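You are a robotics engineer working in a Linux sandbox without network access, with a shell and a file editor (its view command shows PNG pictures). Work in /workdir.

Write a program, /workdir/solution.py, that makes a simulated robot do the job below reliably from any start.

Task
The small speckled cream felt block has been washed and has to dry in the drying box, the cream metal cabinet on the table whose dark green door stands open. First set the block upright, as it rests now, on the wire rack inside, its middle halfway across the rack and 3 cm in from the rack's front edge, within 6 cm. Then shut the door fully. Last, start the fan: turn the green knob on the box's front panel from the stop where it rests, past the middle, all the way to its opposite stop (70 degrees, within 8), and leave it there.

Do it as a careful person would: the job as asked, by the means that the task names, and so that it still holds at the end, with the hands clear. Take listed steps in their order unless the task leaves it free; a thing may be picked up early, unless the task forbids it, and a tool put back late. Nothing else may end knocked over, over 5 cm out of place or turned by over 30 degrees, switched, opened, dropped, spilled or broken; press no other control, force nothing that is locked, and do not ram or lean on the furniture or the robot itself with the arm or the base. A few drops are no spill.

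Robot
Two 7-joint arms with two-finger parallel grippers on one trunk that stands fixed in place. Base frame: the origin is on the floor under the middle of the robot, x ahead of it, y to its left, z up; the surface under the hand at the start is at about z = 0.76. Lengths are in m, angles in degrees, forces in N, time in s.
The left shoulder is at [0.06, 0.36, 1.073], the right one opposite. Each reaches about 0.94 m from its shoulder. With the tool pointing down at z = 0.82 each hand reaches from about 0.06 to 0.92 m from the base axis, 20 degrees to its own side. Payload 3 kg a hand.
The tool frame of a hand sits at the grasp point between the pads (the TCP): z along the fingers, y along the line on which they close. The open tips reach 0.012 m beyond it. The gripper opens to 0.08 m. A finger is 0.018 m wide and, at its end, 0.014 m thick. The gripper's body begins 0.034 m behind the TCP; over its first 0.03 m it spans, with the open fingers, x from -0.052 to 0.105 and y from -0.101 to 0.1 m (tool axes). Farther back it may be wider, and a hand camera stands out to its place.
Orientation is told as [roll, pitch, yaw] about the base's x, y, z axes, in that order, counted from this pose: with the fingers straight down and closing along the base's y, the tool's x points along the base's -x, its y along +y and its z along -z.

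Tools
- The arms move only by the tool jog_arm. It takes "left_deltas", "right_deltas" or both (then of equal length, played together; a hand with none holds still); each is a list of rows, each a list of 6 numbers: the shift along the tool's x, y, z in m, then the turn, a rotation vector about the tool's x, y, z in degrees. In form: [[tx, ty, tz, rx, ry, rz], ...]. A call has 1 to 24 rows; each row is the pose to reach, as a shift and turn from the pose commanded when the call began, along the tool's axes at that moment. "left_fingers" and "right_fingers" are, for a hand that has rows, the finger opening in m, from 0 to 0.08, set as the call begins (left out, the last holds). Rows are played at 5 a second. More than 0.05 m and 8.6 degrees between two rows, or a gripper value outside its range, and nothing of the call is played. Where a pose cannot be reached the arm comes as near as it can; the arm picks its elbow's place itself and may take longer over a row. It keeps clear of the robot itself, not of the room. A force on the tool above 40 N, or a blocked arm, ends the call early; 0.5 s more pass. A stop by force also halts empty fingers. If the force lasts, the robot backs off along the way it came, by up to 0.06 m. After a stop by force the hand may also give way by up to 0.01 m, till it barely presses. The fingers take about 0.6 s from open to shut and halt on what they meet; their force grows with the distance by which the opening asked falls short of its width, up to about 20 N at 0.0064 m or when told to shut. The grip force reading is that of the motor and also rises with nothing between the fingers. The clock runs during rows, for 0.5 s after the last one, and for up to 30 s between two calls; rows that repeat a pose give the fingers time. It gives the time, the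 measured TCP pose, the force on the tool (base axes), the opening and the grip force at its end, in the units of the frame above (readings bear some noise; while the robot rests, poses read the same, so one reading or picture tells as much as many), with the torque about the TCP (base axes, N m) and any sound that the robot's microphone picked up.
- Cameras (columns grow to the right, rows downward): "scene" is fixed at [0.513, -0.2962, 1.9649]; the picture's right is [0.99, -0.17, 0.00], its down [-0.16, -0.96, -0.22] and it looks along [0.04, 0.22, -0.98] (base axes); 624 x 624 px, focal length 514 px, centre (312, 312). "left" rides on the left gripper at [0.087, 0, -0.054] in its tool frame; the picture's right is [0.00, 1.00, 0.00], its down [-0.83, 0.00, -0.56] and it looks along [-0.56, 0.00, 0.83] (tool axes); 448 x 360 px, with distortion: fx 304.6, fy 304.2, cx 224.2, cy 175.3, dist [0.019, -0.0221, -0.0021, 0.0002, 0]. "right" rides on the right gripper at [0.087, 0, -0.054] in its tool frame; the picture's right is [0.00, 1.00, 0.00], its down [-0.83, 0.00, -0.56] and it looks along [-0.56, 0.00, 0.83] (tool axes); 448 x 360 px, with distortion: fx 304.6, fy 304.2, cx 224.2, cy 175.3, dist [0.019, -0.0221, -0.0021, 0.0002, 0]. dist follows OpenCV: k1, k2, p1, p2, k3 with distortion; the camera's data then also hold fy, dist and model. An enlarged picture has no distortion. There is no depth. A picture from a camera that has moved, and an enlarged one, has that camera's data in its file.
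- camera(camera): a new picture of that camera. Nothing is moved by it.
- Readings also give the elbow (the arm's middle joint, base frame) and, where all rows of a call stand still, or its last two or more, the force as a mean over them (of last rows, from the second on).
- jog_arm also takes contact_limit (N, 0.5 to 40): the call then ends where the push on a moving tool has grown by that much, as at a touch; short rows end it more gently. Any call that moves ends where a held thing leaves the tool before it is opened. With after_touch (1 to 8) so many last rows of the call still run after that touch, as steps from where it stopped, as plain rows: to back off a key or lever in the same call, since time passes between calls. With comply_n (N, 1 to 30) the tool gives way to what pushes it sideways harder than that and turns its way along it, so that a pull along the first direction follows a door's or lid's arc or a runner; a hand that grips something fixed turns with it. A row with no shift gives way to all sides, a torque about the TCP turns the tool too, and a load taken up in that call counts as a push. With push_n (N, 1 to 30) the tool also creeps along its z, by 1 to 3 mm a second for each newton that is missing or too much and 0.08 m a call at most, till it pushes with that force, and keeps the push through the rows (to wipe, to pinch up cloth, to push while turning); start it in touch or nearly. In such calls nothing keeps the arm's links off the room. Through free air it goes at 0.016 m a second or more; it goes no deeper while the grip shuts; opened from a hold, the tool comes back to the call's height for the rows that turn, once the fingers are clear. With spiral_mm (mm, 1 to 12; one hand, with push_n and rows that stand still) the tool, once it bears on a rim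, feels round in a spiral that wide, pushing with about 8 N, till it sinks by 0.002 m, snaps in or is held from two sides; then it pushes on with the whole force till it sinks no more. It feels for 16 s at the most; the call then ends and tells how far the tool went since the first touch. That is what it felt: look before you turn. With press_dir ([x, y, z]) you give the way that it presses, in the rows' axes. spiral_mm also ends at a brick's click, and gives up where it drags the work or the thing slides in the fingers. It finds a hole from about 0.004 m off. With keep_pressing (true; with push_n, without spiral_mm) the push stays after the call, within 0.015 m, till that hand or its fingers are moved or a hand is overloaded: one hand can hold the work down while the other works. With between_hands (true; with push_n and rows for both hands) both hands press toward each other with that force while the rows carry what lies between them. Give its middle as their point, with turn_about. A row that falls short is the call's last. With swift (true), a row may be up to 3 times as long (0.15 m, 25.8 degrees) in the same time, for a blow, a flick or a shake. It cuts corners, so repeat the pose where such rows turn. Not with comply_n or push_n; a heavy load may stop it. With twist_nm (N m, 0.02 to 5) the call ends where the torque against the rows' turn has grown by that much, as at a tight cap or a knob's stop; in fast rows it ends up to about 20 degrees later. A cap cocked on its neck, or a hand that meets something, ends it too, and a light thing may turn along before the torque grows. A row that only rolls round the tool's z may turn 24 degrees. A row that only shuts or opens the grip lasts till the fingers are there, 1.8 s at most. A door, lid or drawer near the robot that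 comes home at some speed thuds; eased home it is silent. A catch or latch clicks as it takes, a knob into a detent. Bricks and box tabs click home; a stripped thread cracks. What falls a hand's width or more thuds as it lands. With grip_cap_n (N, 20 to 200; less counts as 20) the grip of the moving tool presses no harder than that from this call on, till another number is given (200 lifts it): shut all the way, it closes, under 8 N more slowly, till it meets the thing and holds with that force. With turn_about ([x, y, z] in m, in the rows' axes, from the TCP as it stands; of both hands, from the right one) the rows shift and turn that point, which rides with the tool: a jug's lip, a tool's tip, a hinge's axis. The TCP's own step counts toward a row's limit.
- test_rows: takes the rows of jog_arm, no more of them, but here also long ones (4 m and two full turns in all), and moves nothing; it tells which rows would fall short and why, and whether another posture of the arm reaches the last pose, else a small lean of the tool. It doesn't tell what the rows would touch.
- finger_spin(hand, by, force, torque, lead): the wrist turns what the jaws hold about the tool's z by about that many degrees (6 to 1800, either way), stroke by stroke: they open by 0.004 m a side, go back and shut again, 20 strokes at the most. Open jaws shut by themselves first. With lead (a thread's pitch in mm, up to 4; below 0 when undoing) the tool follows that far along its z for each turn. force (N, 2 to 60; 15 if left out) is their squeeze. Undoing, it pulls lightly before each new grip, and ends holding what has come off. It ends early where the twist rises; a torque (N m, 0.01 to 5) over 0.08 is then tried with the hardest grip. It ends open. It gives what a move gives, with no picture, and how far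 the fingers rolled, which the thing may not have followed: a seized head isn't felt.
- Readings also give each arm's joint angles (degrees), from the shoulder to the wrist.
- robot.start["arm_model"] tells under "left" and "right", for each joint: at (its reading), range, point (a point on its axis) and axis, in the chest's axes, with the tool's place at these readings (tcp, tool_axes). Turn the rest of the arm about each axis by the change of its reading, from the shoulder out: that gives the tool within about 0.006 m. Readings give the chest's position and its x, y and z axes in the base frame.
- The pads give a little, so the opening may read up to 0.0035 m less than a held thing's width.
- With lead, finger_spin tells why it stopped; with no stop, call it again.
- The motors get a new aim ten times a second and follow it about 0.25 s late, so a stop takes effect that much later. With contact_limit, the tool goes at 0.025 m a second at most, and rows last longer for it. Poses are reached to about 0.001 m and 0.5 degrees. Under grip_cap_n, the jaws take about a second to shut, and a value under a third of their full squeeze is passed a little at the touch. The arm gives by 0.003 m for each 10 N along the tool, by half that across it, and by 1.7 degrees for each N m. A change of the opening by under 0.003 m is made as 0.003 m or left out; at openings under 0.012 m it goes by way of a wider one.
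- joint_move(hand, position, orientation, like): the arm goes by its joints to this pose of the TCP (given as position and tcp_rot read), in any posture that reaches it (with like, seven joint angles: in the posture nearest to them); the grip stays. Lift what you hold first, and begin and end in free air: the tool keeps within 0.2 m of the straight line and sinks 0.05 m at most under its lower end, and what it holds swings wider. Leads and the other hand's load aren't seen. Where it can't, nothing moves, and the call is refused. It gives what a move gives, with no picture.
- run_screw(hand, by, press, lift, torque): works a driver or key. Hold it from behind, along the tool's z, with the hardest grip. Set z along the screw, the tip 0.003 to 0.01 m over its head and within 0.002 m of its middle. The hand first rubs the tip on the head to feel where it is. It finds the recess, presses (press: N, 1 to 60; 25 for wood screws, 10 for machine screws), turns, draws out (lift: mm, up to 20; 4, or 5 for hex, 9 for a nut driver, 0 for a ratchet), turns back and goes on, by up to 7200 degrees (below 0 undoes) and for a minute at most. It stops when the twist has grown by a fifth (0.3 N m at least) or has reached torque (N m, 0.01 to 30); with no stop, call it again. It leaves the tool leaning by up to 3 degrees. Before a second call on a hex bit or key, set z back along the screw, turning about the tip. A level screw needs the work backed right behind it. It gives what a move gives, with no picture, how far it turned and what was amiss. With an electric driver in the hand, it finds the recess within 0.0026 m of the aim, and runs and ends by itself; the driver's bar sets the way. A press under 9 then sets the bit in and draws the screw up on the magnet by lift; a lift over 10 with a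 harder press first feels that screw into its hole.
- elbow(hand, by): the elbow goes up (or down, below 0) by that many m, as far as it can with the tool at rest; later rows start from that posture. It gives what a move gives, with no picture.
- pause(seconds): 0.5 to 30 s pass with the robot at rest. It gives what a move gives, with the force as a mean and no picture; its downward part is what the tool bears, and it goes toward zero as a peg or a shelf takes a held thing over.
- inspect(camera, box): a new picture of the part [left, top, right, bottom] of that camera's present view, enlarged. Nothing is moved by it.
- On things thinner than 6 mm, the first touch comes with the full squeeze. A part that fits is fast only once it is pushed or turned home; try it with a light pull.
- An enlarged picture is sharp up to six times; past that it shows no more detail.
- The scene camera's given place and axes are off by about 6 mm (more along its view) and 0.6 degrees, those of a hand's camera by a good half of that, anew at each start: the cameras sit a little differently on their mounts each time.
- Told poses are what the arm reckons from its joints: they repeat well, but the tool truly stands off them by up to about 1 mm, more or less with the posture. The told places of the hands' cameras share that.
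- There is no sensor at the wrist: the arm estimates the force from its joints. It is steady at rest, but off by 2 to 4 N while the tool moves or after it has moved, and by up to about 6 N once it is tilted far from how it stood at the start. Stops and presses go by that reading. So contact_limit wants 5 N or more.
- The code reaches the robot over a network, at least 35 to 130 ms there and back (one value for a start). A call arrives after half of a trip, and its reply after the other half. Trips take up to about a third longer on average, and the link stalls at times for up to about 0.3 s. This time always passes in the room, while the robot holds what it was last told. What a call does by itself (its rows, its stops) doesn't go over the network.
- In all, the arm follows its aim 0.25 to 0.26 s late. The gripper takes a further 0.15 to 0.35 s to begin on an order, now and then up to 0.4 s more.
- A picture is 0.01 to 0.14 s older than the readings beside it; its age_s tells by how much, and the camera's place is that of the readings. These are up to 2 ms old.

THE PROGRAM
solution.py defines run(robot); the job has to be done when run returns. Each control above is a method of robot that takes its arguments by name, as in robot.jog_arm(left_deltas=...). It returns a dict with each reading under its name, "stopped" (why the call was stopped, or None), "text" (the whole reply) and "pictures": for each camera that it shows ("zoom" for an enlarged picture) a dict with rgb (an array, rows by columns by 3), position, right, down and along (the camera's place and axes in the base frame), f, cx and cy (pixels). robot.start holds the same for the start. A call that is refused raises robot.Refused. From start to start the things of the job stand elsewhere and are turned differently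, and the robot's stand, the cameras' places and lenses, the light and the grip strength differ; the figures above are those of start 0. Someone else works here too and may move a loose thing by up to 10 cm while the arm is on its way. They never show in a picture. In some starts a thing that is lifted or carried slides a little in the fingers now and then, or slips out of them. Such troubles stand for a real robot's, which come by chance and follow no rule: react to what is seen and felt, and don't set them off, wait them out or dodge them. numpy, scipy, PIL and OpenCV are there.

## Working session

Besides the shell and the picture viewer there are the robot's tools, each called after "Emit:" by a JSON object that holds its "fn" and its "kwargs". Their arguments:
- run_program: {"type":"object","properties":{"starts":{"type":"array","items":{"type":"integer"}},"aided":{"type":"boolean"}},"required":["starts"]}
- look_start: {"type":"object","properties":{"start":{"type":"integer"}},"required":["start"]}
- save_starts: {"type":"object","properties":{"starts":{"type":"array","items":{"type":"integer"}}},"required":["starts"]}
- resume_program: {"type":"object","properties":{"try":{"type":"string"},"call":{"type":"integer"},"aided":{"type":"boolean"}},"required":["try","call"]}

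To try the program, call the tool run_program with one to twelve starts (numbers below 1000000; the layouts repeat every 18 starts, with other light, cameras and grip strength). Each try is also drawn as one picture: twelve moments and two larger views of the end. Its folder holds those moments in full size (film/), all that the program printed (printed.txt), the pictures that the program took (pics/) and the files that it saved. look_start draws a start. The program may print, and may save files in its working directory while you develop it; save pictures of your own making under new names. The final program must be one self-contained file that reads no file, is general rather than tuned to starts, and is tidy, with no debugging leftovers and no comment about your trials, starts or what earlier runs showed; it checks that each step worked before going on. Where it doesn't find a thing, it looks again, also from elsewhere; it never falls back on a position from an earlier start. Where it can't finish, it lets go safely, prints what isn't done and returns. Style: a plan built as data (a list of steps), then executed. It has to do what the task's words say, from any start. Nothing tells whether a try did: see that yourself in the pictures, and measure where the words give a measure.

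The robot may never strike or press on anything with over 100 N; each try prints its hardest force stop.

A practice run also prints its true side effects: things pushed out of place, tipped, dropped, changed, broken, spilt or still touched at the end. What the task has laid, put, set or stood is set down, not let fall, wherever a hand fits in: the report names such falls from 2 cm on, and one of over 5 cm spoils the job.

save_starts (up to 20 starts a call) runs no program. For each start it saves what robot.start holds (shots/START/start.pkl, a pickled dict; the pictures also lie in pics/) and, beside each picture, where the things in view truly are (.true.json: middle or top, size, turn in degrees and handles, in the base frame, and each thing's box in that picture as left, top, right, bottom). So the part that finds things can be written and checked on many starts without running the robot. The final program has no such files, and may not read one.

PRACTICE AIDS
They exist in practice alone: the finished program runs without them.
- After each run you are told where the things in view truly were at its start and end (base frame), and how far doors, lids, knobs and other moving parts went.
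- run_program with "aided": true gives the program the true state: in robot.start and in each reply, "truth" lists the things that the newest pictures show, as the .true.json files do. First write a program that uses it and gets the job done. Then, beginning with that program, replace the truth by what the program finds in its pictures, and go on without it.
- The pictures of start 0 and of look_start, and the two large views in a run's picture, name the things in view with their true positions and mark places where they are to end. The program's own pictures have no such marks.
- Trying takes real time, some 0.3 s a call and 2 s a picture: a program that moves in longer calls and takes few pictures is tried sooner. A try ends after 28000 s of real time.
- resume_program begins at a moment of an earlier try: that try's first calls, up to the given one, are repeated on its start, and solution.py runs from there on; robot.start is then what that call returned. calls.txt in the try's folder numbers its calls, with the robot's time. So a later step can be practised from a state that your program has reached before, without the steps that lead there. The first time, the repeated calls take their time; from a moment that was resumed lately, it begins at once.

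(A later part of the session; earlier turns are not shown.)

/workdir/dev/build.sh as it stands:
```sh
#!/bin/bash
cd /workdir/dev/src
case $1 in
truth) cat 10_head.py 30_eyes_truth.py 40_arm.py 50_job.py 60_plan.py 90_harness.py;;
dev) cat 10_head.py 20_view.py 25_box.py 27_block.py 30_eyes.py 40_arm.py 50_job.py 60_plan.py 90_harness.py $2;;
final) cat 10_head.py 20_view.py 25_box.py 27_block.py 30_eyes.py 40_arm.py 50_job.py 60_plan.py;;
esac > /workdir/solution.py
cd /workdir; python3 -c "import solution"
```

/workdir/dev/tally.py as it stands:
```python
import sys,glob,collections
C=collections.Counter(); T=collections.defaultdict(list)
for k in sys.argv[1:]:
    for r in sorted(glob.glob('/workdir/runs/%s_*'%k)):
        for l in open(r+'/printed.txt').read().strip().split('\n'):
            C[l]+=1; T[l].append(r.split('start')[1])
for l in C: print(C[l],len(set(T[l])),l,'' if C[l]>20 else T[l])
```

```bash
cd /workdir && dev/build.sh final && cmp solution.py dev/final_026.py && echo identical && grep -n "open(\|pickle\|truth\|np.load\|imread\|imwrite\|TODO\|debug\|trial" solution.py; sed -n 1,60p solution.py; grep -n "#" solution.py | sed -n 1,80p | cut -c1-170; python3 -m pyflakes solution.py 2>/dev/null
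```

```text
identical
"""Dry the felt block: set it on the rack of the drying box, shut the door, start the fan.

Lengths are in m, angles in degrees. The box's frame has its origin on the table under the
door's hinge, x into the box, y to the left and z up.
"""
from collections import namedtuple
from itertools import product

import cv2
import numpy as np
from scipy.optimize import least_squares, minimize
from scipy.spatial.transform import Rotation

TABLE_Z = 0.76
TRAVEL_Z = TABLE_Z + 0.33           # a hand at this height passes over everything on the table
UPRIGHT_REACH = 0.75                # how far from its shoulder an arm works there with the fingers down
UP = np.array([0.0, 0.0, 1.0])
FINGERS_DOWN = np.diag([-1.0, 1.0, -1.0])
OPEN = 0.08
TOUCH_N = 8

BLOCK_SIZE = (0.05, 0.04, 0.028)
RACK_HEIGHT = 0.042
RACK_GOAL = (0.064, -0.138)         # halfway across the rack, 3 cm in from its front edge
KNOB_Y, KNOB_Z = -0.322, 0.08
KNOB_FACE_X = -0.011
KNOB_WIDTH, KNOB_DEPTH = 0.031, 0.007
KNOB_STOP = 35                      # each stop lies this far from the middle

# Solids as (lowest corner, highest corner): the box's walls in its own frame, the door's parts
# in the door's frame (along the door from the hinge, outward, up), open fingers in the tool frame.
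WALLS = [((0.014, -0.368, 0.228), (0.294, 0.002, 0.240)),
         ((0.014, -0.008, 0.012), (0.294, 0.002, 0.240)),
         ((0.014, -0.368, 0.012), (0.294, -0.268, 0.240))]
BODY = ((0.014, -0.3675, 0.0135), (0.295, 0.003, 0.2395))
DOOR_BARS = [((-0.002, -0.0085, 0.008), (0.274, -0.0025, 0.042)),
             ((-0.002, -0.0085, 0.211), (0.274, -0.0025, 0.239)),
             ((-0.002, -0.0085, 0.008), (0.025, -0.0025, 0.239)),
             ((0.237, -0.0085, 0.008), (0.274, -0.0025, 0.239))]
HANDLE = ((0.248, 0.0, 0.05), (0.260, 0.042, 0.20))
DOOR_PARTS = [((0.0, -0.012, 0.016), (0.274, 0.0, 0.238)), HANDLE]
FINGERS = [((-0.013, 0.037, -0.04), (0.013, 0.072, 0.014)),
           ((-0.013, -0.072, -0.04), (0.013, -0.037, 0.014))]

# Spheres (x, y, z, radius) in the tool frame that cover fingers, gripper, camera and wrist.
HAND = np.array([(0, y, z, 0.014) for y in (-0.045, 0.045) for z in (0.0, -0.02)]
                + [(0, y, z, 0.021) for y in np.linspace(-0.082, 0.082, 7) for z in (-0.053, -0.09)]
                + [(-0.04, 0, z, 0.017) for z in (-0.055, -0.075)]
                + [(0.094, 0, -0.066, 0.024)]
                + [(0, 0, z, 0.05) for z in (-0.13, -0.17, -0.21, -0.25)])

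Pose = namedtuple("Pose", "place axes")
Block = namedtuple("Block", "centre yaw size upright")


class Setback(Exception):
    """A step has not worked."""


class Collision(Setback):
15:TRAVEL_Z = TABLE_Z + 0.33           # a hand at this height passes over everything on the table
16:UPRIGHT_REACH = 0.75                # how far from its shoulder an arm works there with the fingers down
24:RACK_GOAL = (0.064, -0.138)         # halfway across the rack, 3 cm in from its front edge
28:KNOB_STOP = 35                      # each stop lies this far from the middle
30:# Solids as (lowest corner, highest corner): the box's walls in its own frame, the door's parts
31:# in the door's frame (along the door from the hinge, outward, up), open fingers in the tool frame.
45:# Spheres (x, y, z, radius) in the tool frame that cover fingers, gripper, camera and wrist.
64:# ---------------------------------------------------------------------------------- geometry
148:# ----------------------------------------------------------------------------------- pictures
208:# ------------------------------------------------------------------------ finding the cabinet
213:# Points on the outline of a solid: their places, steps along the edge, steps to its darker side,
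214:# and whether they turn with the door.
216:# Outline points with the pixels where their edges were found, and those edges' normals and strengths.
218:# The box and the right camera's mounting error, fitted to matches, each with its door angle.
369:# -------------------------------------------------------------------------- finding the block
375:ROUNDING = 0.002                    # rounded edges make the block's outline this much smaller
376:FELT_RISE = 0.22                    # how much warmer the felt is than what it rests on
468:# --------------------------------------------------------------------------------------- eyes
581:# -------------------------------------------------------------------------------------- arms
712:# ----------------------------------------------------------------------------------- the job
719:KNOB_OPENING = 0.05                 # the fingers pass between the knob and the door's handle
721:# Places in the box's frame.
726:RELAY = (-0.40, 0.14)               # both hands reach the block here
727:LANE_X = -0.37                      # a hand passes the open door's end here
728:STAGE = (-0.07, -0.21)              # here the block is taken anew, by a hand that fits into the box
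729:TIPPING = (-0.21, -0.21, 0.062)     # here the hand has room to roll a tumbled block over
752:    # What the last pictures have shown.
776:    # Getting about.
816:    # Looking.
864:    # Carrying the block with the fingers down.
936:    # Loading the block with a leaning hand.
1057:    # The door.
1087:    # The knob.
1160:# ---------------------------------------------------------------------------------- the plan
1162:# An action raises Setback where it fails. A step with a goal is left out if that holds already,
1163:# and has worked only if it holds afterwards. After a setback the plan goes on at "back_to".
```

Emit:
{"fn": "run_program", "kwargs": {"starts": [271000,271001,271002,271003,271004,271005,271006,271007,271008,271009]}}

```text
start 271000: the program ran to its end; ended at 200 s after 133 calls; force stops 0; side effects: none; picture: runs/037_start271000/film.png
truly, at the start (base frame, m): felt block middle [0.458, 0.261, 0.774], turned -82.0 degrees; drying box rack top [1.02, -0.22, 0.802], turned -90.0 degrees; drying box door middle [0.752, -0.092, 0.887], turned to 88.0 degrees (shut 0.0, open 110.0); drying box knob middle [0.894, -0.404, 0.84], turned to -35.0 degrees (shut -35.0, open 35.0); wooden plaque middle [0.695, 0.12, 0.768], turned -81.0 degrees; sponge middle [0.85, 0.045, 0.776]; berry coaster middle [0.705, 0.305, 0.767], turned -10.0 degrees; wax tin middle [0.85, 0.245, 0.77], turned -90.0 degrees; drying box plug middle [0.82, -0.598, 0.92], turned 180.0 degrees; mixing cup middle [0.832, 0.358, 0.795], turned -90.0 degrees
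truly, at the end (base frame, m): felt block middle [0.951, -0.213, 0.816], turned -75.0 degrees; drying box rack top [1.02, -0.22, 0.802], turned -90.0 degrees; drying box door middle [0.901, -0.226, 0.887], turned to -0.0 degrees (shut 0.0, open 110.0); drying box knob middle [0.894, -0.404, 0.84], turned to 34.8 degrees (shut -35.0, open 35.0); drying box cord middle [0.871, -0.54, 0.791]; drying box plug middle [0.82, -0.598, 0.92], turned 180.0 degrees; old plaque middle [0.47, 0.615, 0.769], turned -90.0 degrees; cork facing middle [0.47, 0.45, 0.761], turned -90.0 degrees; drying box fan middle [1.161, -0.215, 0.895], turned to 94083.3 degrees (shut 0.0, open 360.0)
truly, parts that move: drying box door turns from 0 (shut) to 110 (open) degrees: 88 at the start, -0 to 88 on the way, -0 at the end; drying box knob turns from -35 (shut) to 35 (open) degrees: -35 at the start, -35 to 34.8 on the way, 34.8 at the end; drying box fan turns from 0 (shut) to 360 (open) degrees: 0 at the start, 0 to 94083.3 on the way, 94083.3 at the end; press plate slides from 0 (shut) to 14 (open) mm: -0 at the start, -0 to -0 on the way, -0 at the end; press ram slides from 0 (shut) to 36 (open) mm: 0 at the start, 0 to 0 on the way, 0 at the end; press screw turns from 0 (shut) to 1620 (open) degrees: 0 at the start, 0 to 0 on the way, 0 at the end
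Could not bring the block to the box: the block has slipped out of the fingers.
Could not bring the block to the box: the block has slipped out of the fingers.
Could not set the block on the rack: the block has slipped out of the fingers.
The block is on the rack, the door is shut and the knob is at its far stop.

start 271001: the program ran to its end; ended at 152 s after 93 calls; force stops 0; side effects: none; picture: runs/037_start271001/film.png
truly, at the start (base frame, m): felt block middle [0.459, 0.252, 0.774], turned -161.0 degrees; drying box door middle [0.652, -0.092, 0.887], turned to 88.0 degrees (shut 0.0, open 110.0); drying box knob middle [0.794, -0.404, 0.84], turned to -35.0 degrees (shut -35.0, open 35.0); drying box plug middle [0.72, -0.598, 0.92], turned 180.0 degrees; wooden plaque middle [0.595, 0.12, 0.768], turned -81.0 degrees; sponge middle [0.75, 0.045, 0.776]; drying box cord middle [0.771, -0.54, 0.791]; wax tin middle [0.75, 0.245, 0.77], turned -90.0 degrees; berry coaster middle [0.605, 0.305, 0.767], turned -10.0 degrees; mixing cup middle [0.732, 0.358, 0.795], turned -90.0 degrees; press screw middle [1.02, 0.169, 0.963], turned to 0.0 degrees (shut 0.0, open 1620.0)
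truly, at the end (base frame, m): felt block middle [0.861, -0.214, 0.816], turned -166.0 degrees; drying box rack top [0.92, -0.22, 0.802], turned -90.0 degrees; drying box door middle [0.801, -0.226, 0.887], turned to -0.0 degrees (shut 0.0, open 110.0); drying box knob middle [0.794, -0.404, 0.84], turned to 34.4 degrees (shut -35.0, open 35.0); drying box cord middle [0.771, -0.54, 0.791]; drying box plug middle [0.72, -0.598, 0.92], turned 180.0 degrees; old plaque middle [0.37, 0.615, 0.769], turned -90.0 degrees; cork facing middle [0.37, 0.45, 0.761], turned -90.0 degrees; plain coaster middle [0.595, 0.54, 0.767], turned -90.0 degrees; blue flower coaster middle [0.57, 0.415, 0.767], turned -50.0 degrees; drying box fan middle [1.061, -0.215, 0.895], turned to 90522.9 degrees (shut 0.0, open 360.0)
truly, parts that move: drying box door turns from 0 (shut) to 110 (open) degrees: 88 at the start, -0 to 88 on the way, -0 at the end; drying box knob turns from -35 (shut) to 35 (open) degrees: -35 at the start, -35 to 34.4 on the way, 34.4 at the end; press screw turns from 0 (shut) to 1620 (open) degrees: 0 at the start, 0 to 0 on the way, 0 at the end; drying box fan turns from 0 (shut) to 360 (open) degrees: 0 at the start, 0 to 90522.9 on the way, 90522.9 at the end; press plate slides from 0 (shut) to 14 (open) mm: -0 at the start, -0 to -0 on the way, -0 at the end; press ram slides from 0 (shut) to 36 (open) mm: 0 at the start, 0 to 0 on the way, 0 at the end
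The block is on the rack, the door is shut and the knob is at its far stop.

start 271002: the program ran to its end; ended at 146 s after 92 calls; force stops 0; side effects: none; picture: runs/037_start271002/film.png
truly, at the start (base frame, m): felt block middle [0.38, 0.015, 0.774], turned 53.0 degrees; drying box door middle [0.752, -0.292, 0.887], turned to 88.0 degrees (shut 0.0, open 110.0); drying box knob middle [0.894, -0.604, 0.84], turned to -35.0 degrees (shut -35.0, open 35.0); wooden plaque middle [0.695, -0.08, 0.768], turned -81.0 degrees; berry coaster middle [0.705, 0.105, 0.767], turned -10.0 degrees; cork facing middle [0.47, 0.25, 0.761], turned -90.0 degrees; blue flower coaster middle [0.67, 0.215, 0.767], turned -50.0 degrees
truly, at the end (base frame, m): felt block middle [0.955, -0.415, 0.816], turned 15.0 degrees; drying box rack top [1.02, -0.42, 0.802], turned -90.0 degrees; drying box door middle [0.901, -0.426, 0.887], turned to -0.0 degrees (shut 0.0, open 110.0); drying box knob middle [0.894, -0.604, 0.84], turned to 34.0 degrees (shut -35.0, open 35.0); drying box cord middle [0.871, -0.74, 0.791]; drying box plug middle [0.82, -0.798, 0.92], turned 180.0 degrees; old plaque middle [0.47, 0.415, 0.769], turned -90.0 degrees; 34 mm flat brush middle [0.578, 0.552, 0.774], turned -155.0 degrees; drying box fan middle [1.161, -0.415, 0.895], turned to 90576.8 degrees (shut 0.0, open 360.0)
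truly, parts that move: drying box door turns from 0 (shut) to 110 (open) degrees: 88 at the start, -0 to 88 on the way, -0 at the end; drying box knob turns from -35 (shut) to 35 (open) degrees: -35 at the start, -35 to 34 on the way, 34 at the end; press plate slides from 0 (shut) to 14 (open) mm: -0 at the start, -0 to -0 on the way, -0 at the end; press screw turns from 0 (shut) to 1620 (open) degrees: 0 at the start, 0 to 0 on the way, 0 at the end; drying box fan turns from 0 (shut) to 360 (open) degrees: 0 at the start, 0 to 90576.8 on the way, 90576.8 at the end
The block is on the rack, the door is shut and the knob is at its far stop.

start 271003: the program ran to its end; ended at 144 s after 96 calls; force stops 0; side effects: none; picture: runs/037_start271003/film.png
truly, at the start (base frame, m): felt block middle [0.483, -0.038, 0.774], turned -173.0 degrees; drying box rack top [0.92, -0.52, 0.802], turned -90.0 degrees; drying box door middle [0.652, -0.392, 0.887], turned to 88.0 degrees (shut 0.0, open 110.0); drying box knob middle [0.794, -0.704, 0.84], turned to -35.0 degrees (shut -35.0, open 35.0); wooden plaque middle [0.595, -0.18, 0.768], turned -81.0 degrees; berry coaster middle [0.605, 0.005, 0.767], turned -10.0 degrees; wax tin middle [0.75, -0.055, 0.77], turned -90.0 degrees; mixing cup middle [0.732, 0.058, 0.795], turned -90.0 degrees; blue flower coaster middle [0.57, 0.115, 0.767], turned -50.0 degrees; sponge middle [0.75, -0.255, 0.776]; paint cup middle [0.72, 0.15, 0.79], turned -90.0 degrees; cork facing middle [0.37, 0.15, 0.761], turned -90.0 degrees; bead bowl middle [0.85, 0.04, 0.783], turned -90.0 degrees; plain coaster middle [0.595, 0.24, 0.767], turned -90.0 degrees; bead jar lid middle [0.87, 0.16, 0.847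], turned -90.0 degrees
truly, at the end (base frame, m): felt block middle [0.859, -0.514, 0.816], turned -165.0 degrees; drying box rack top [0.92, -0.52, 0.802], turned -90.0 degrees; drying box door middle [0.801, -0.526, 0.887], turned to -0.0 degrees (shut 0.0, open 110.0); drying box knob middle [0.794, -0.704, 0.84], turned to 34.4 degrees (shut -35.0, open 35.0); drying box cord middle [0.772, -0.84, 0.791]; drying box plug middle [0.72, -0.898, 0.92], turned -180.0 degrees; 34 mm flat brush middle [0.478, 0.452, 0.774], turned -155.0 degrees; berry print dish middle [0.447, 0.649, 0.781], turned -90.0 degrees; woven mat middle [0.47, 0.64, 0.764], turned -94.0 degrees; drying box fan middle [1.061, -0.515, 0.895], turned to 83672.3 degrees (shut 0.0, open 360.0)
truly, parts that move: drying box door turns from 0 (shut) to 110 (open) degrees: 88 at the start, -0 to 88 on the way, -0 at the end; drying box knob turns from -35 (shut) to 35 (open) degrees: -35 at the start, -35 to 34.4 on the way, 34.4 at the end; drying box fan turns from 0 (shut) to 360 (open) degrees: 0 at the start, 0 to 83672.3 on the way, 83672.3 at the end; press plate slides from 0 (shut) to 14 (open) mm: -0 at the start, -0 to -0 on the way, -0 at the end; press ram slides from 0 (shut) to 36 (open) mm: 0 at the start, 0 to 0 on the way, 0 at the end; press screw turns from 0 (shut) to 1620 (open) degrees: 0 at the start, 0 to 0 on the way, 0 at the end
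The block is on the rack, the door is shut and the knob is at its far stop.

start 271004: the program ran to its end; ended at 152 s after 91 calls; force stops 0; side effects: none; picture: runs/037_start271004/film.png
truly, at the start (base frame, m): felt block middle [0.394, 0.225, 0.774], turned -10.0 degrees; drying box rack top [1.02, -0.22, 0.802], turned -90.0 degrees; drying box door middle [0.752, -0.092, 0.887], turned to 88.0 degrees (shut 0.0, open 110.0); drying box knob middle [0.894, -0.404, 0.84], turned to -35.0 degrees (shut -35.0, open 35.0); wooden plaque middle [0.695, 0.12, 0.768], turned -81.0 degrees; berry coaster middle [0.705, 0.305, 0.767], turned -10.0 degrees; drying box plug middle [0.82, -0.598, 0.92], turned 180.0 degrees
truly, at the end (base frame, m): felt block middle [0.949, -0.214, 0.816], turned 14.0 degrees; drying box rack top [1.02, -0.22, 0.802], turned -90.0 degrees; drying box door middle [0.901, -0.226, 0.887], turned to -0.0 degrees (shut 0.0, open 110.0); drying box knob middle [0.894, -0.404, 0.84], turned to 35.0 degrees (shut -35.0, open 35.0); drying box cord middle [0.871, -0.54, 0.791]; drying box plug middle [0.82, -0.598, 0.92], turned 180.0 degrees; old plaque middle [0.47, 0.615, 0.769], turned -90.0 degrees; cork facing middle [0.47, 0.45, 0.761], turned -90.0 degrees; drying box fan middle [1.161, -0.215, 0.895], turned to 98722.8 degrees (shut 0.0, open 360.0)
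truly, parts that move: drying box door turns from 0 (shut) to 110 (open) degrees: 88 at the start, -0 to 88 on the way, -0 at the end; drying box knob turns from -35 (shut) to 35 (open) degrees: -35 at the start, -35 to 35 on the way, 35 at the end; press plate slides from 0 (shut) to 14 (open) mm: -0 at the start, -0 to -0 on the way, -0 at the end; press ram slides from 0 (shut) to 36 (open) mm: 0 at the start, 0 to 0 on the way, 0 at the end; press screw turns from 0 (shut) to 1620 (open) degrees: 0 at the start, 0 to 0 on the way, 0 at the end; drying box fan turns from 0 (shut) to 360 (open) degrees: 0 at the start, 0 to 98722.8 on the way, 98722.8 at the end
The block is on the rack, the door is shut and the knob is at its far stop.

start 271005: the program ran to its end; ended at 181 s after 125 calls; force stops 0; side effects: none; picture: runs/037_start271005/film.png
truly, at the start (base frame, m): felt block middle [0.364, 0.315, 0.774], turned -47.0 degrees; drying box rack top [0.97, -0.17, 0.802], turned -90.0 degrees; drying box door middle [0.702, -0.042, 0.887], turned to 88.0 degrees (shut 0.0, open 110.0); drying box knob middle [0.844, -0.354, 0.84], turned to -35.0 degrees (shut -35.0, open 35.0); drying box plug middle [0.77, -0.548, 0.92], turned 180.0 degrees; wooden plaque middle [0.645, 0.17, 0.768], turned -81.0 degrees; drying box cord middle [0.821, -0.49, 0.791]; berry coaster middle [0.655, 0.355, 0.767], turned -10.0 degrees; sponge middle [0.8, 0.095, 0.776]
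truly, at the end (base frame, m): felt block middle [0.908, -0.163, 0.816], turned -75.0 degrees; drying box rack top [0.97, -0.17, 0.802], turned -90.0 degrees; drying box door middle [0.851, -0.176, 0.887], turned to -0.0 degrees (shut 0.0, open 110.0); drying box knob middle [0.844, -0.354, 0.84], turned to 34.0 degrees (shut -35.0, open 35.0); drying box cord middle [0.821, -0.49, 0.791]; drying box plug middle [0.77, -0.548, 0.92], turned 180.0 degrees; cork facing middle [0.42, 0.5, 0.761], turned -90.0 degrees; old plaque middle [0.42, 0.665, 0.769], turned -90.0 degrees; drying box fan middle [1.111, -0.165, 0.895], turned to 93705.7 degrees (shut 0.0, open 360.0)
truly, parts that move: drying box door turns from 0 (shut) to 110 (open) degrees: 88 at the start, -0 to 88 on the way, -0 at the end; drying box knob turns from -35 (shut) to 35 (open) degrees: -35 at the start, -35 to 34 on the way, 34 at the end; drying box fan turns from 0 (shut) to 360 (open) degrees: 0 at the start, 0 to 93705.7 on the way, 93705.7 at the end; press plate slides from 0 (shut) to 14 (open) mm: -0 at the start, -0 to -0 on the way, -0 at the end; press ram slides from 0 (shut) to 36 (open) mm: 0 at the start, 0 to 0 on the way, 0 at the end; press screw turns from 0 (shut) to 1620 (open) degrees: 0 at the start, 0 to 0 on the way, 0 at the end
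Could not bring the block to the box: the block has slipped out of the fingers.
Could not bring the block to the box: the block has slipped out of the fingers.
The block is on the rack, the door is shut and the knob is at its far stop.

start 271006: the program ran to its end; ended at 151 s after 92 calls; force stops 1, the hardest at 40 N; side effects: none; picture: runs/037_start271006/film.png
truly, at the start (base frame, m): felt block middle [0.434, 0.111, 0.774], turned 134.0 degrees; drying box rack top [0.97, -0.27, 0.802], turned -90.0 degrees; drying box door middle [0.702, -0.142, 0.887], turned to 88.0 degrees (shut 0.0, open 110.0); drying box knob middle [0.844, -0.454, 0.84], turned to -35.0 degrees (shut -35.0, open 35.0); wooden plaque middle [0.645, 0.07, 0.768], turned -81.0 degrees; sponge middle [0.8, -0.005, 0.776]; berry coaster middle [0.655, 0.255, 0.767], turned -10.0 degrees; wax tin middle [0.8, 0.195, 0.77], turned -90.0 degrees; mixing cup middle [0.782, 0.308, 0.795], turned -90.0 degrees; blue flower coaster middle [0.62, 0.365, 0.767], turned -50.0 degrees
truly, at the end (base frame, m): felt block middle [0.909, -0.264, 0.816], turned -165.0 degrees; drying box rack top [0.97, -0.27, 0.802], turned -90.0 degrees; drying box door middle [0.851, -0.276, 0.887], turned to -0.0 degrees (shut 0.0, open 110.0); drying box knob middle [0.844, -0.454, 0.84], turned to 34.4 degrees (shut -35.0, open 35.0); drying box cord middle [0.822, -0.59, 0.791]; drying box fan middle [1.111, -0.265, 0.895], turned to 87987.6 degrees (shut 0.0, open 360.0)
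truly, parts that move: drying box door turns from 0 (shut) to 110 (open) degrees: 88 at the start, -0 to 88 on the way, -0 at the end; drying box knob turns from -35 (shut) to 35 (open) degrees: -35 at the start, -35 to 34.4 on the way, 34.4 at the end; drying box fan turns from 0 (shut) to 360 (open) degrees: 0 at the start, 0 to 87987.6 on the way, 87987.6 at the end; press plate slides from 0 (shut) to 14 (open) mm: -0 at the start, -0 to -0 on the way, -0 at the end; press ram slides from 0 (shut) to 36 (open) mm: 0 at the start, 0 to 0 on the way, 0 at the end; press screw turns from 0 (shut) to 1620 (open) degrees: 0 at the start, 0 to 0 on the way, 0 at the end
The block is on the rack, the door is shut and the knob is at its far stop.

start 271007: the program ran to its end; ended at 193 s after 139 calls; force stops 0; side effects: none; picture: runs/037_start271007/film.png
truly, at the start (base frame, m): felt block middle [0.426, 0.068, 0.774], turned 15.0 degrees; drying box rack top [0.97, -0.37, 0.802], turned -90.0 degrees; drying box door middle [0.702, -0.242, 0.887], turned to 88.0 degrees (shut 0.0, open 110.0); drying box knob middle [0.844, -0.554, 0.84], turned to -35.0 degrees (shut -35.0, open 35.0); wooden plaque middle [0.645, -0.03, 0.768], turned -81.0 degrees; berry coaster middle [0.655, 0.155, 0.767], turned -10.0 degrees; drying box plug middle [0.77, -0.748, 0.92], turned -180.0 degrees
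truly, at the end (base frame, m): felt block middle [0.913, -0.365, 0.816], turned 15.0 degrees; drying box rack top [0.97, -0.37, 0.802], turned -90.0 degrees; drying box door middle [0.851, -0.376, 0.887], turned to -0.0 degrees (shut 0.0, open 110.0); drying box knob middle [0.844, -0.554, 0.84], turned to 33.9 degrees (shut -35.0, open 35.0); drying box cord middle [0.822, -0.69, 0.791]; drying box plug middle [0.77, -0.748, 0.92], turned -180.0 degrees; drying box fan middle [1.111, -0.365, 0.895], turned to 84589.3 degrees (shut 0.0, open 360.0)
truly, parts that move: drying box door turns from 0 (shut) to 110 (open) degrees: 88 at the start, -0 to 88 on the way, -0 at the end; drying box knob turns from -35 (shut) to 35 (open) degrees: -35 at the start, -35 to 33.9 on the way, 33.9 at the end; drying box fan turns from 0 (shut) to 360 (open) degrees: 0 at the start, 0 to 84589.3 on the way, 84589.3 at the end; press plate slides from 0 (shut) to 14 (open) mm: -0 at the start, -0 to -0 on the way, -0 at the end; press ram slides from 0 (shut) to 36 (open) mm: 0 at the start, 0 to 0 on the way, 0 at the end; press screw turns from 0 (shut) to 1620 (open) degrees: 0 at the start, 0 to 0 on the way, 0 at the end
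Could not bring the block to the box: the block has slipped out of the fingers.
Could not bring the block to the box: the block has slipped out of the fingers.
Could not bring the block to the box: the block has slipped out of the fingers.
The block is on the rack, the door is shut and the knob is at its far stop.

start 271008: the program ran to its end; ended at 150 s after 90 calls; force stops 0; side effects: none; picture: runs/037_start271008/film.png
truly, at the start (base frame, m): felt block middle [0.393, 0.249, 0.774], turned -85.0 degrees; drying box rack top [1.02, -0.22, 0.802], turned -90.0 degrees; drying box door middle [0.752, -0.092, 0.887], turned to 88.0 degrees (shut 0.0, open 110.0); drying box knob middle [0.894, -0.404, 0.84], turned to -35.0 degrees (shut -35.0, open 35.0); drying box plug middle [0.82, -0.598, 0.92], turned 180.0 degrees; drying box cord middle [0.871, -0.54, 0.791]
truly, at the end (base frame, m): felt block middle [0.95, -0.212, 0.816], turned -75.0 degrees; drying box rack top [1.02, -0.22, 0.802], turned -90.0 degrees; drying box door middle [0.901, -0.226, 0.887], turned to -0.0 degrees (shut 0.0, open 110.0); drying box knob middle [0.894, -0.404, 0.84], turned to 34.6 degrees (shut -35.0, open 35.0); drying box cord middle [0.871, -0.54, 0.791]; drying box plug middle [0.82, -0.598, 0.92], turned 180.0 degrees; old plaque middle [0.47, 0.615, 0.769], turned -90.0 degrees; cork facing middle [0.47, 0.45, 0.761], turned -90.0 degrees; drying box fan middle [1.161, -0.215, 0.895], turned to 93597.8 degrees (shut 0.0, open 360.0)
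truly, parts that move: drying box door turns from 0 (shut) to 110 (open) degrees: 88 at the start, -0 to 88 on the way, -0 at the end; drying box knob turns from -35 (shut) to 35 (open) degrees: -35 at the start, -35 to 34.6 on the way, 34.6 at the end; drying box fan turns from 0 (shut) to 360 (open) degrees: 0 at the start, 0 to 93597.8 on the way, 93597.8 at the end; press plate slides from 0 (shut) to 14 (open) mm: -0 at the start, -0 to -0 on the way, -0 at the end; press screw turns from 0 (shut) to 1620 (open) degrees: 0 at the start, 0 to 0 on the way, 0 at the end
The block is on the rack, the door is shut and the knob is at its far stop.

start 271009: the program ran to its end; ended at 146 s after 91 calls; force stops 0; side effects: none; picture: runs/037_start271009/film.png
truly, at the start (base frame, m): felt block middle [0.423, 0.072, 0.774], turned 144.0 degrees; drying box rack top [1.02, -0.22, 0.802], turned -90.0 degrees; drying box door middle [0.752, -0.092, 0.887], turned to 88.0 degrees (shut 0.0, open 110.0); drying box knob middle [0.894, -0.404, 0.84], turned to -35.0 degrees (shut -35.0, open 35.0); drying box plug middle [0.82, -0.598, 0.92], turned -180.0 degrees; wooden plaque middle [0.695, 0.12, 0.768], turned -81.0 degrees
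truly, at the end (base frame, m): felt block middle [0.949, -0.212, 0.816], turned -165.0 degrees; drying box rack top [1.02, -0.22, 0.802], turned -90.0 degrees; drying box door middle [0.901, -0.226, 0.887], turned to -0.0 degrees (shut 0.0, open 110.0); drying box knob middle [0.894, -0.404, 0.84], turned to 34.4 degrees (shut -35.0, open 35.0); drying box cord middle [0.872, -0.54, 0.791]; drying box fan middle [1.161, -0.215, 0.895], turned to 89066.4 degrees (shut 0.0, open 360.0)
truly, parts that move: drying box door turns from 0 (shut) to 110 (open) degrees: 88 at the start, -0 to 88 on the way, -0 at the end; drying box knob turns from -35 (shut) to 35 (open) degrees: -35 at the start, -35 to 34.4 on the way, 34.4 at the end; drying box fan turns from 0 (shut) to 360 (open) degrees: 0 at the start, 0 to 89066.4 on the way, 89066.4 at the end; press plate slides from 0 (shut) to 14 (open) mm: -0 at the start, -0 to -0 on the way, -0 at the end; press ram slides from 0 (shut) to 36 (open) mm: 0 at the start, 0 to 0 on the way, 0 at the end
The block is on the rack, the door is shut and the knob is at its far stop.
```

```bash
cd /workdir && for s in 271006 271009 271002; do echo $s; awk '{t=$2; printf "%s:%s:%.1f ", $1, substr($4,1,3), t-p; p=t} END{print ""}' runs/037_start$s/calls.txt; done; python3 dev/tally.py 026 027 037; python3 - <<'E'
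import numpy as np
# block end, rack top (front edge is 0.0892 before the rack's middle)
E
grep -h "slipped" runs/02[67]_*/printed.txt runs/037_*/printed.txt | sort | uniq -c; grep -l slipped runs/02[67]_*/printed.txt runs/037_*/printed.txt | wc -l
```

```text
271006
1:jog:1.0 2:jog:0.9 3:joi:2.3 4:cam:0.0 5:joi:3.1 6:cam:0.1 7:joi:3.0 8:cam:0.0 9:joi:1.6 10:cam:0.1 11:cam:0.3 12:ins:0.3 13:joi:3.8 14:jog:1.4 15:cam:0.0 16:ins:0.5 17:jog:1.4 18:cam:0.1 19:jog:1.0 20:jog:2.2 21:jog:1.8 22:jog:1.2 23:jog:1.5 24:jog:1.6 25:jog:1.7 26:jog:1.5 27:jog:1.6 28:jog:1.6 29:jog:1.6 30:jog:1.3 31:jog:1.6 32:jog:2.3 33:pau:1.1 34:jog:1.4 35:jog:1.9 36:cam:0.1 37:jog:2.5 38:joi:4.2 39:joi:2.8 40:jog:1.6 41:jog:0.9 42:cam:0.1 43:jog:1.0 44:jog:2.8 45:jog:1.5 46:jog:2.0 47:cam:0.1 48:jog:5.0 49:jog:1.6 50:pau:1.1 51:jog:1.2 52:jog:0.7 53:jog:1.2 54:cam:0.0 55:jog:2.9 56:joi:2.8 57:joi:4.0 58:cam:0.1 59:joi:4.7 60:jog:1.7 61:jog:2.4 62:jog:5.5 63:jog:0.8 64:jog:1.4 65:jog:2.3 66:jog:0.7 67:jog:1.6 68:jog:1.0 69:joi:2.0 70:cam:0.1 71:joi:2.6 72:joi:4.5 73:joi:2.0 74:joi:1.7 75:joi:1.4 76:cam:0.1 77:jog:1.5 78:cam:0.1 79:jog:1.9 80:jog:1.3 81:jog:1.7 82:jog:4.8 83:jog:1.4 84:jog:1.8 85:jog:1.3 86:jog:1.2 87:jog:5.0 88:jog:1.1 89:jog:0.8 90:jog:1.3 91:cam:0.1 92:jog:1.7 
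271009
1:joi:2.6 2:cam:0.1 3:joi:3.6 4:cam:0.1 5:joi:3.1 6:cam:0.1 7:joi:1.6 8:cam:0.0 9:cam:0.4 10:ins:0.2 11:ins:0.1 12:joi:3.3 13:jog:1.4 14:cam:0.1 15:ins:0.2 16:jog:1.5 17:cam:0.0 18:jog:1.0 19:jog:2.2 20:jog:1.6 21:jog:1.2 22:jog:1.1 23:jog:1.2 24:jog:1.4 25:jog:1.4 26:jog:1.4 27:jog:1.4 28:jog:1.5 29:jog:1.4 30:jog:1.6 31:jog:2.3 32:pau:1.1 33:jog:1.2 34:jog:1.1 35:cam:0.1 36:jog:3.2 37:joi:4.2 38:joi:2.7 39:jog:0.8 40:jog:0.9 41:cam:0.1 42:jog:1.0 43:jog:2.9 44:jog:1.4 45:jog:1.8 46:cam:0.0 47:jog:4.5 48:jog:1.6 49:pau:1.0 50:jog:1.2 51:jog:0.8 52:jog:1.0 53:cam:0.0 54:jog:2.8 55:joi:2.7 56:joi:3.9 57:cam:0.1 58:joi:4.3 59:jog:1.5 60:jog:2.4 61:jog:5.4 62:jog:0.7 63:jog:1.4 64:jog:2.7 65:jog:1.6 66:jog:2.2 67:jog:1.0 68:joi:2.1 69:cam:0.0 70:joi:2.9 71:joi:4.3 72:joi:2.0 73:joi:1.5 74:joi:1.3 75:cam:0.1 76:jog:1.6 77:cam:0.0 78:jog:1.9 79:jog:1.3 80:jog:1.2 81:jog:5.2 82:jog:1.1 83:jog:1.8 84:jog:1.4 85:jog:1.7 86:jog:4.3 87:jog:1.2 88:jog:0.8 89:jog:1.4 90:cam:0.1 91:jog:1.9 
271002
1:jog:1.0 2:joi:2.3 3:cam:0.1 4:joi:3.6 5:cam:0.1 6:joi:3.2 7:cam:0.1 8:joi:1.5 9:cam:0.1 10:cam:0.3 11:ins:0.3 12:joi:2.7 13:jog:1.4 14:cam:0.1 15:ins:0.3 16:jog:1.4 17:cam:0.1 18:jog:1.1 19:jog:2.2 20:jog:1.4 21:jog:1.3 22:jog:1.3 23:jog:1.6 24:jog:1.6 25:jog:1.6 26:jog:1.6 27:jog:1.6 28:jog:1.3 29:jog:1.4 30:jog:1.6 31:jog:2.3 32:pau:1.1 33:jog:1.4 34:jog:1.1 35:cam:0.1 36:jog:3.0 37:joi:4.2 38:joi:2.5 39:jog:0.8 40:jog:1.0 41:cam:0.1 42:jog:1.0 43:jog:2.8 44:jog:1.2 45:jog:1.9 46:cam:0.1 47:jog:4.9 48:jog:1.6 49:pau:1.1 50:jog:1.2 51:jog:0.8 52:jog:1.0 53:cam:0.1 54:jog:2.8 55:joi:2.3 56:joi:4.1 57:cam:0.1 58:joi:4.8 59:jog:1.6 60:jog:2.4 61:jog:5.4 62:jog:1.4 63:jog:2.4 64:jog:0.8 65:jog:1.6 66:jog:0.9 67:joi:2.2 68:cam:0.1 69:joi:2.9 70:joi:4.1 71:joi:1.0 72:joi:1.0 73:joi:1.1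 74:joi:1.0 75:joi:1.1 76:cam:0.1 77:jog:1.5 78:cam:0.0 79:jog:1.8 80:jog:1.4 81:jog:1.7 82:jog:4.8 83:jog:1.2 84:jog:1.8 85:jog:1.3 86:jog:1.7 87:jog:4.3 88:jog:1.2 89:jog:0.8 90:jog:2.0 91:cam:0.1 92:jog:1.8 
32 32 The block is on the rack, the door is shut and the knob is at its far stop. 
15 9 Could not bring the block to the box: the block has slipped out of the fingers. ['45002', '45002', '45004', '45008', '45010', '45010', '45013', '45016', '271000', '271000', '271005', '271005', '271007', '271007', '271007']
1 1 Could not pass the block to the right arm: the block has slipped out of the fingers. ['45004']
1 1 Could not turn the knob to its far stop: the last picture does not show it done. ['45011']
1 1 Could not set the block on the rack: the block has slipped out of the fingers. ['271000']
     15 Could not bring the block to the box: the block has slipped out of the fingers.
      1 Could not pass the block to the right arm: the block has slipped out of the fingers.
      1 Could not set the block on the rack: the block has slipped out of the fingers.
9
```

View /workdir/runs/037_start271006/film.png

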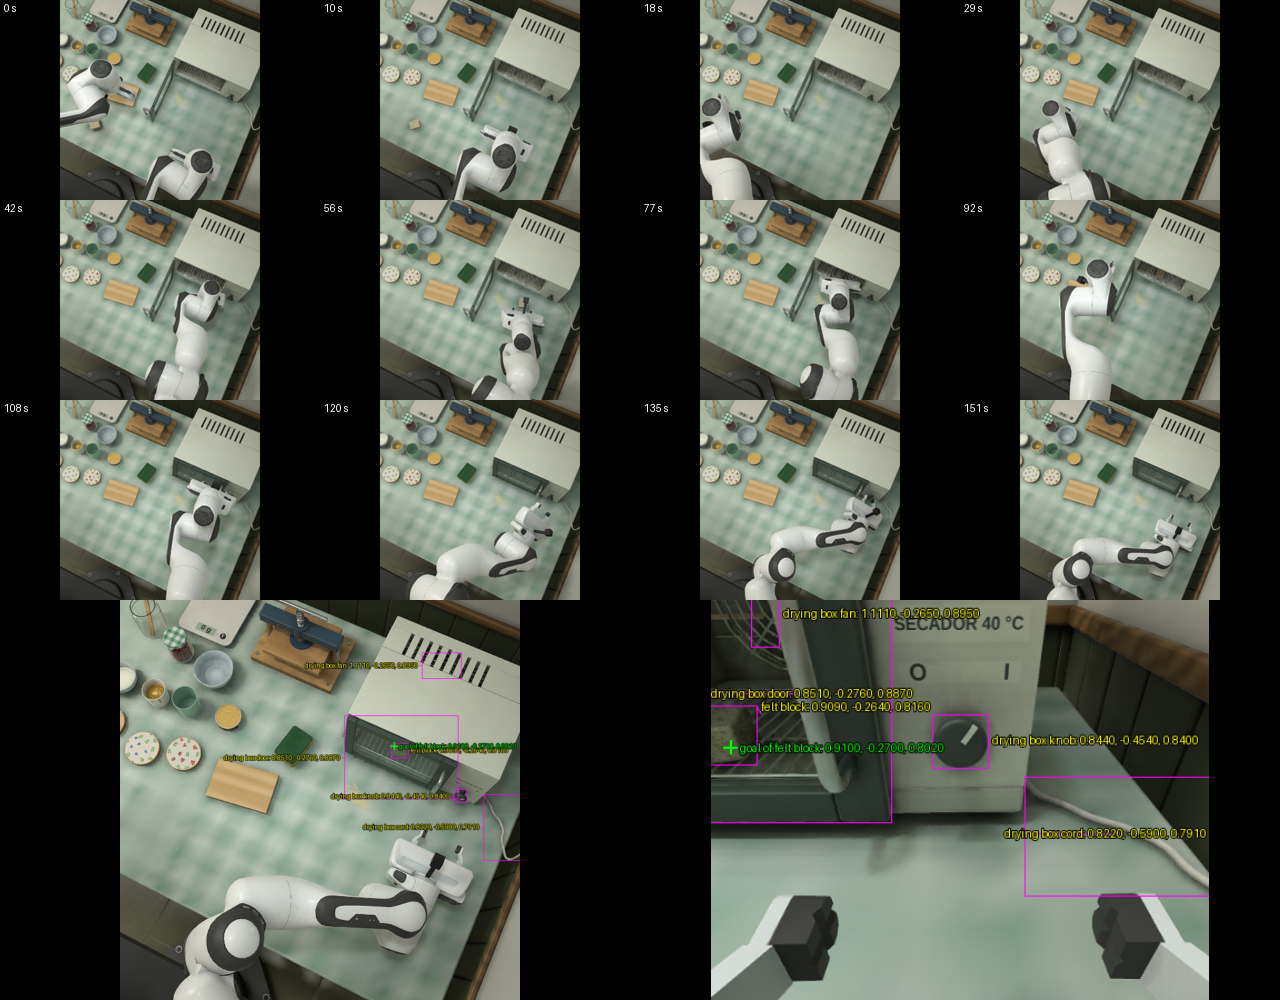

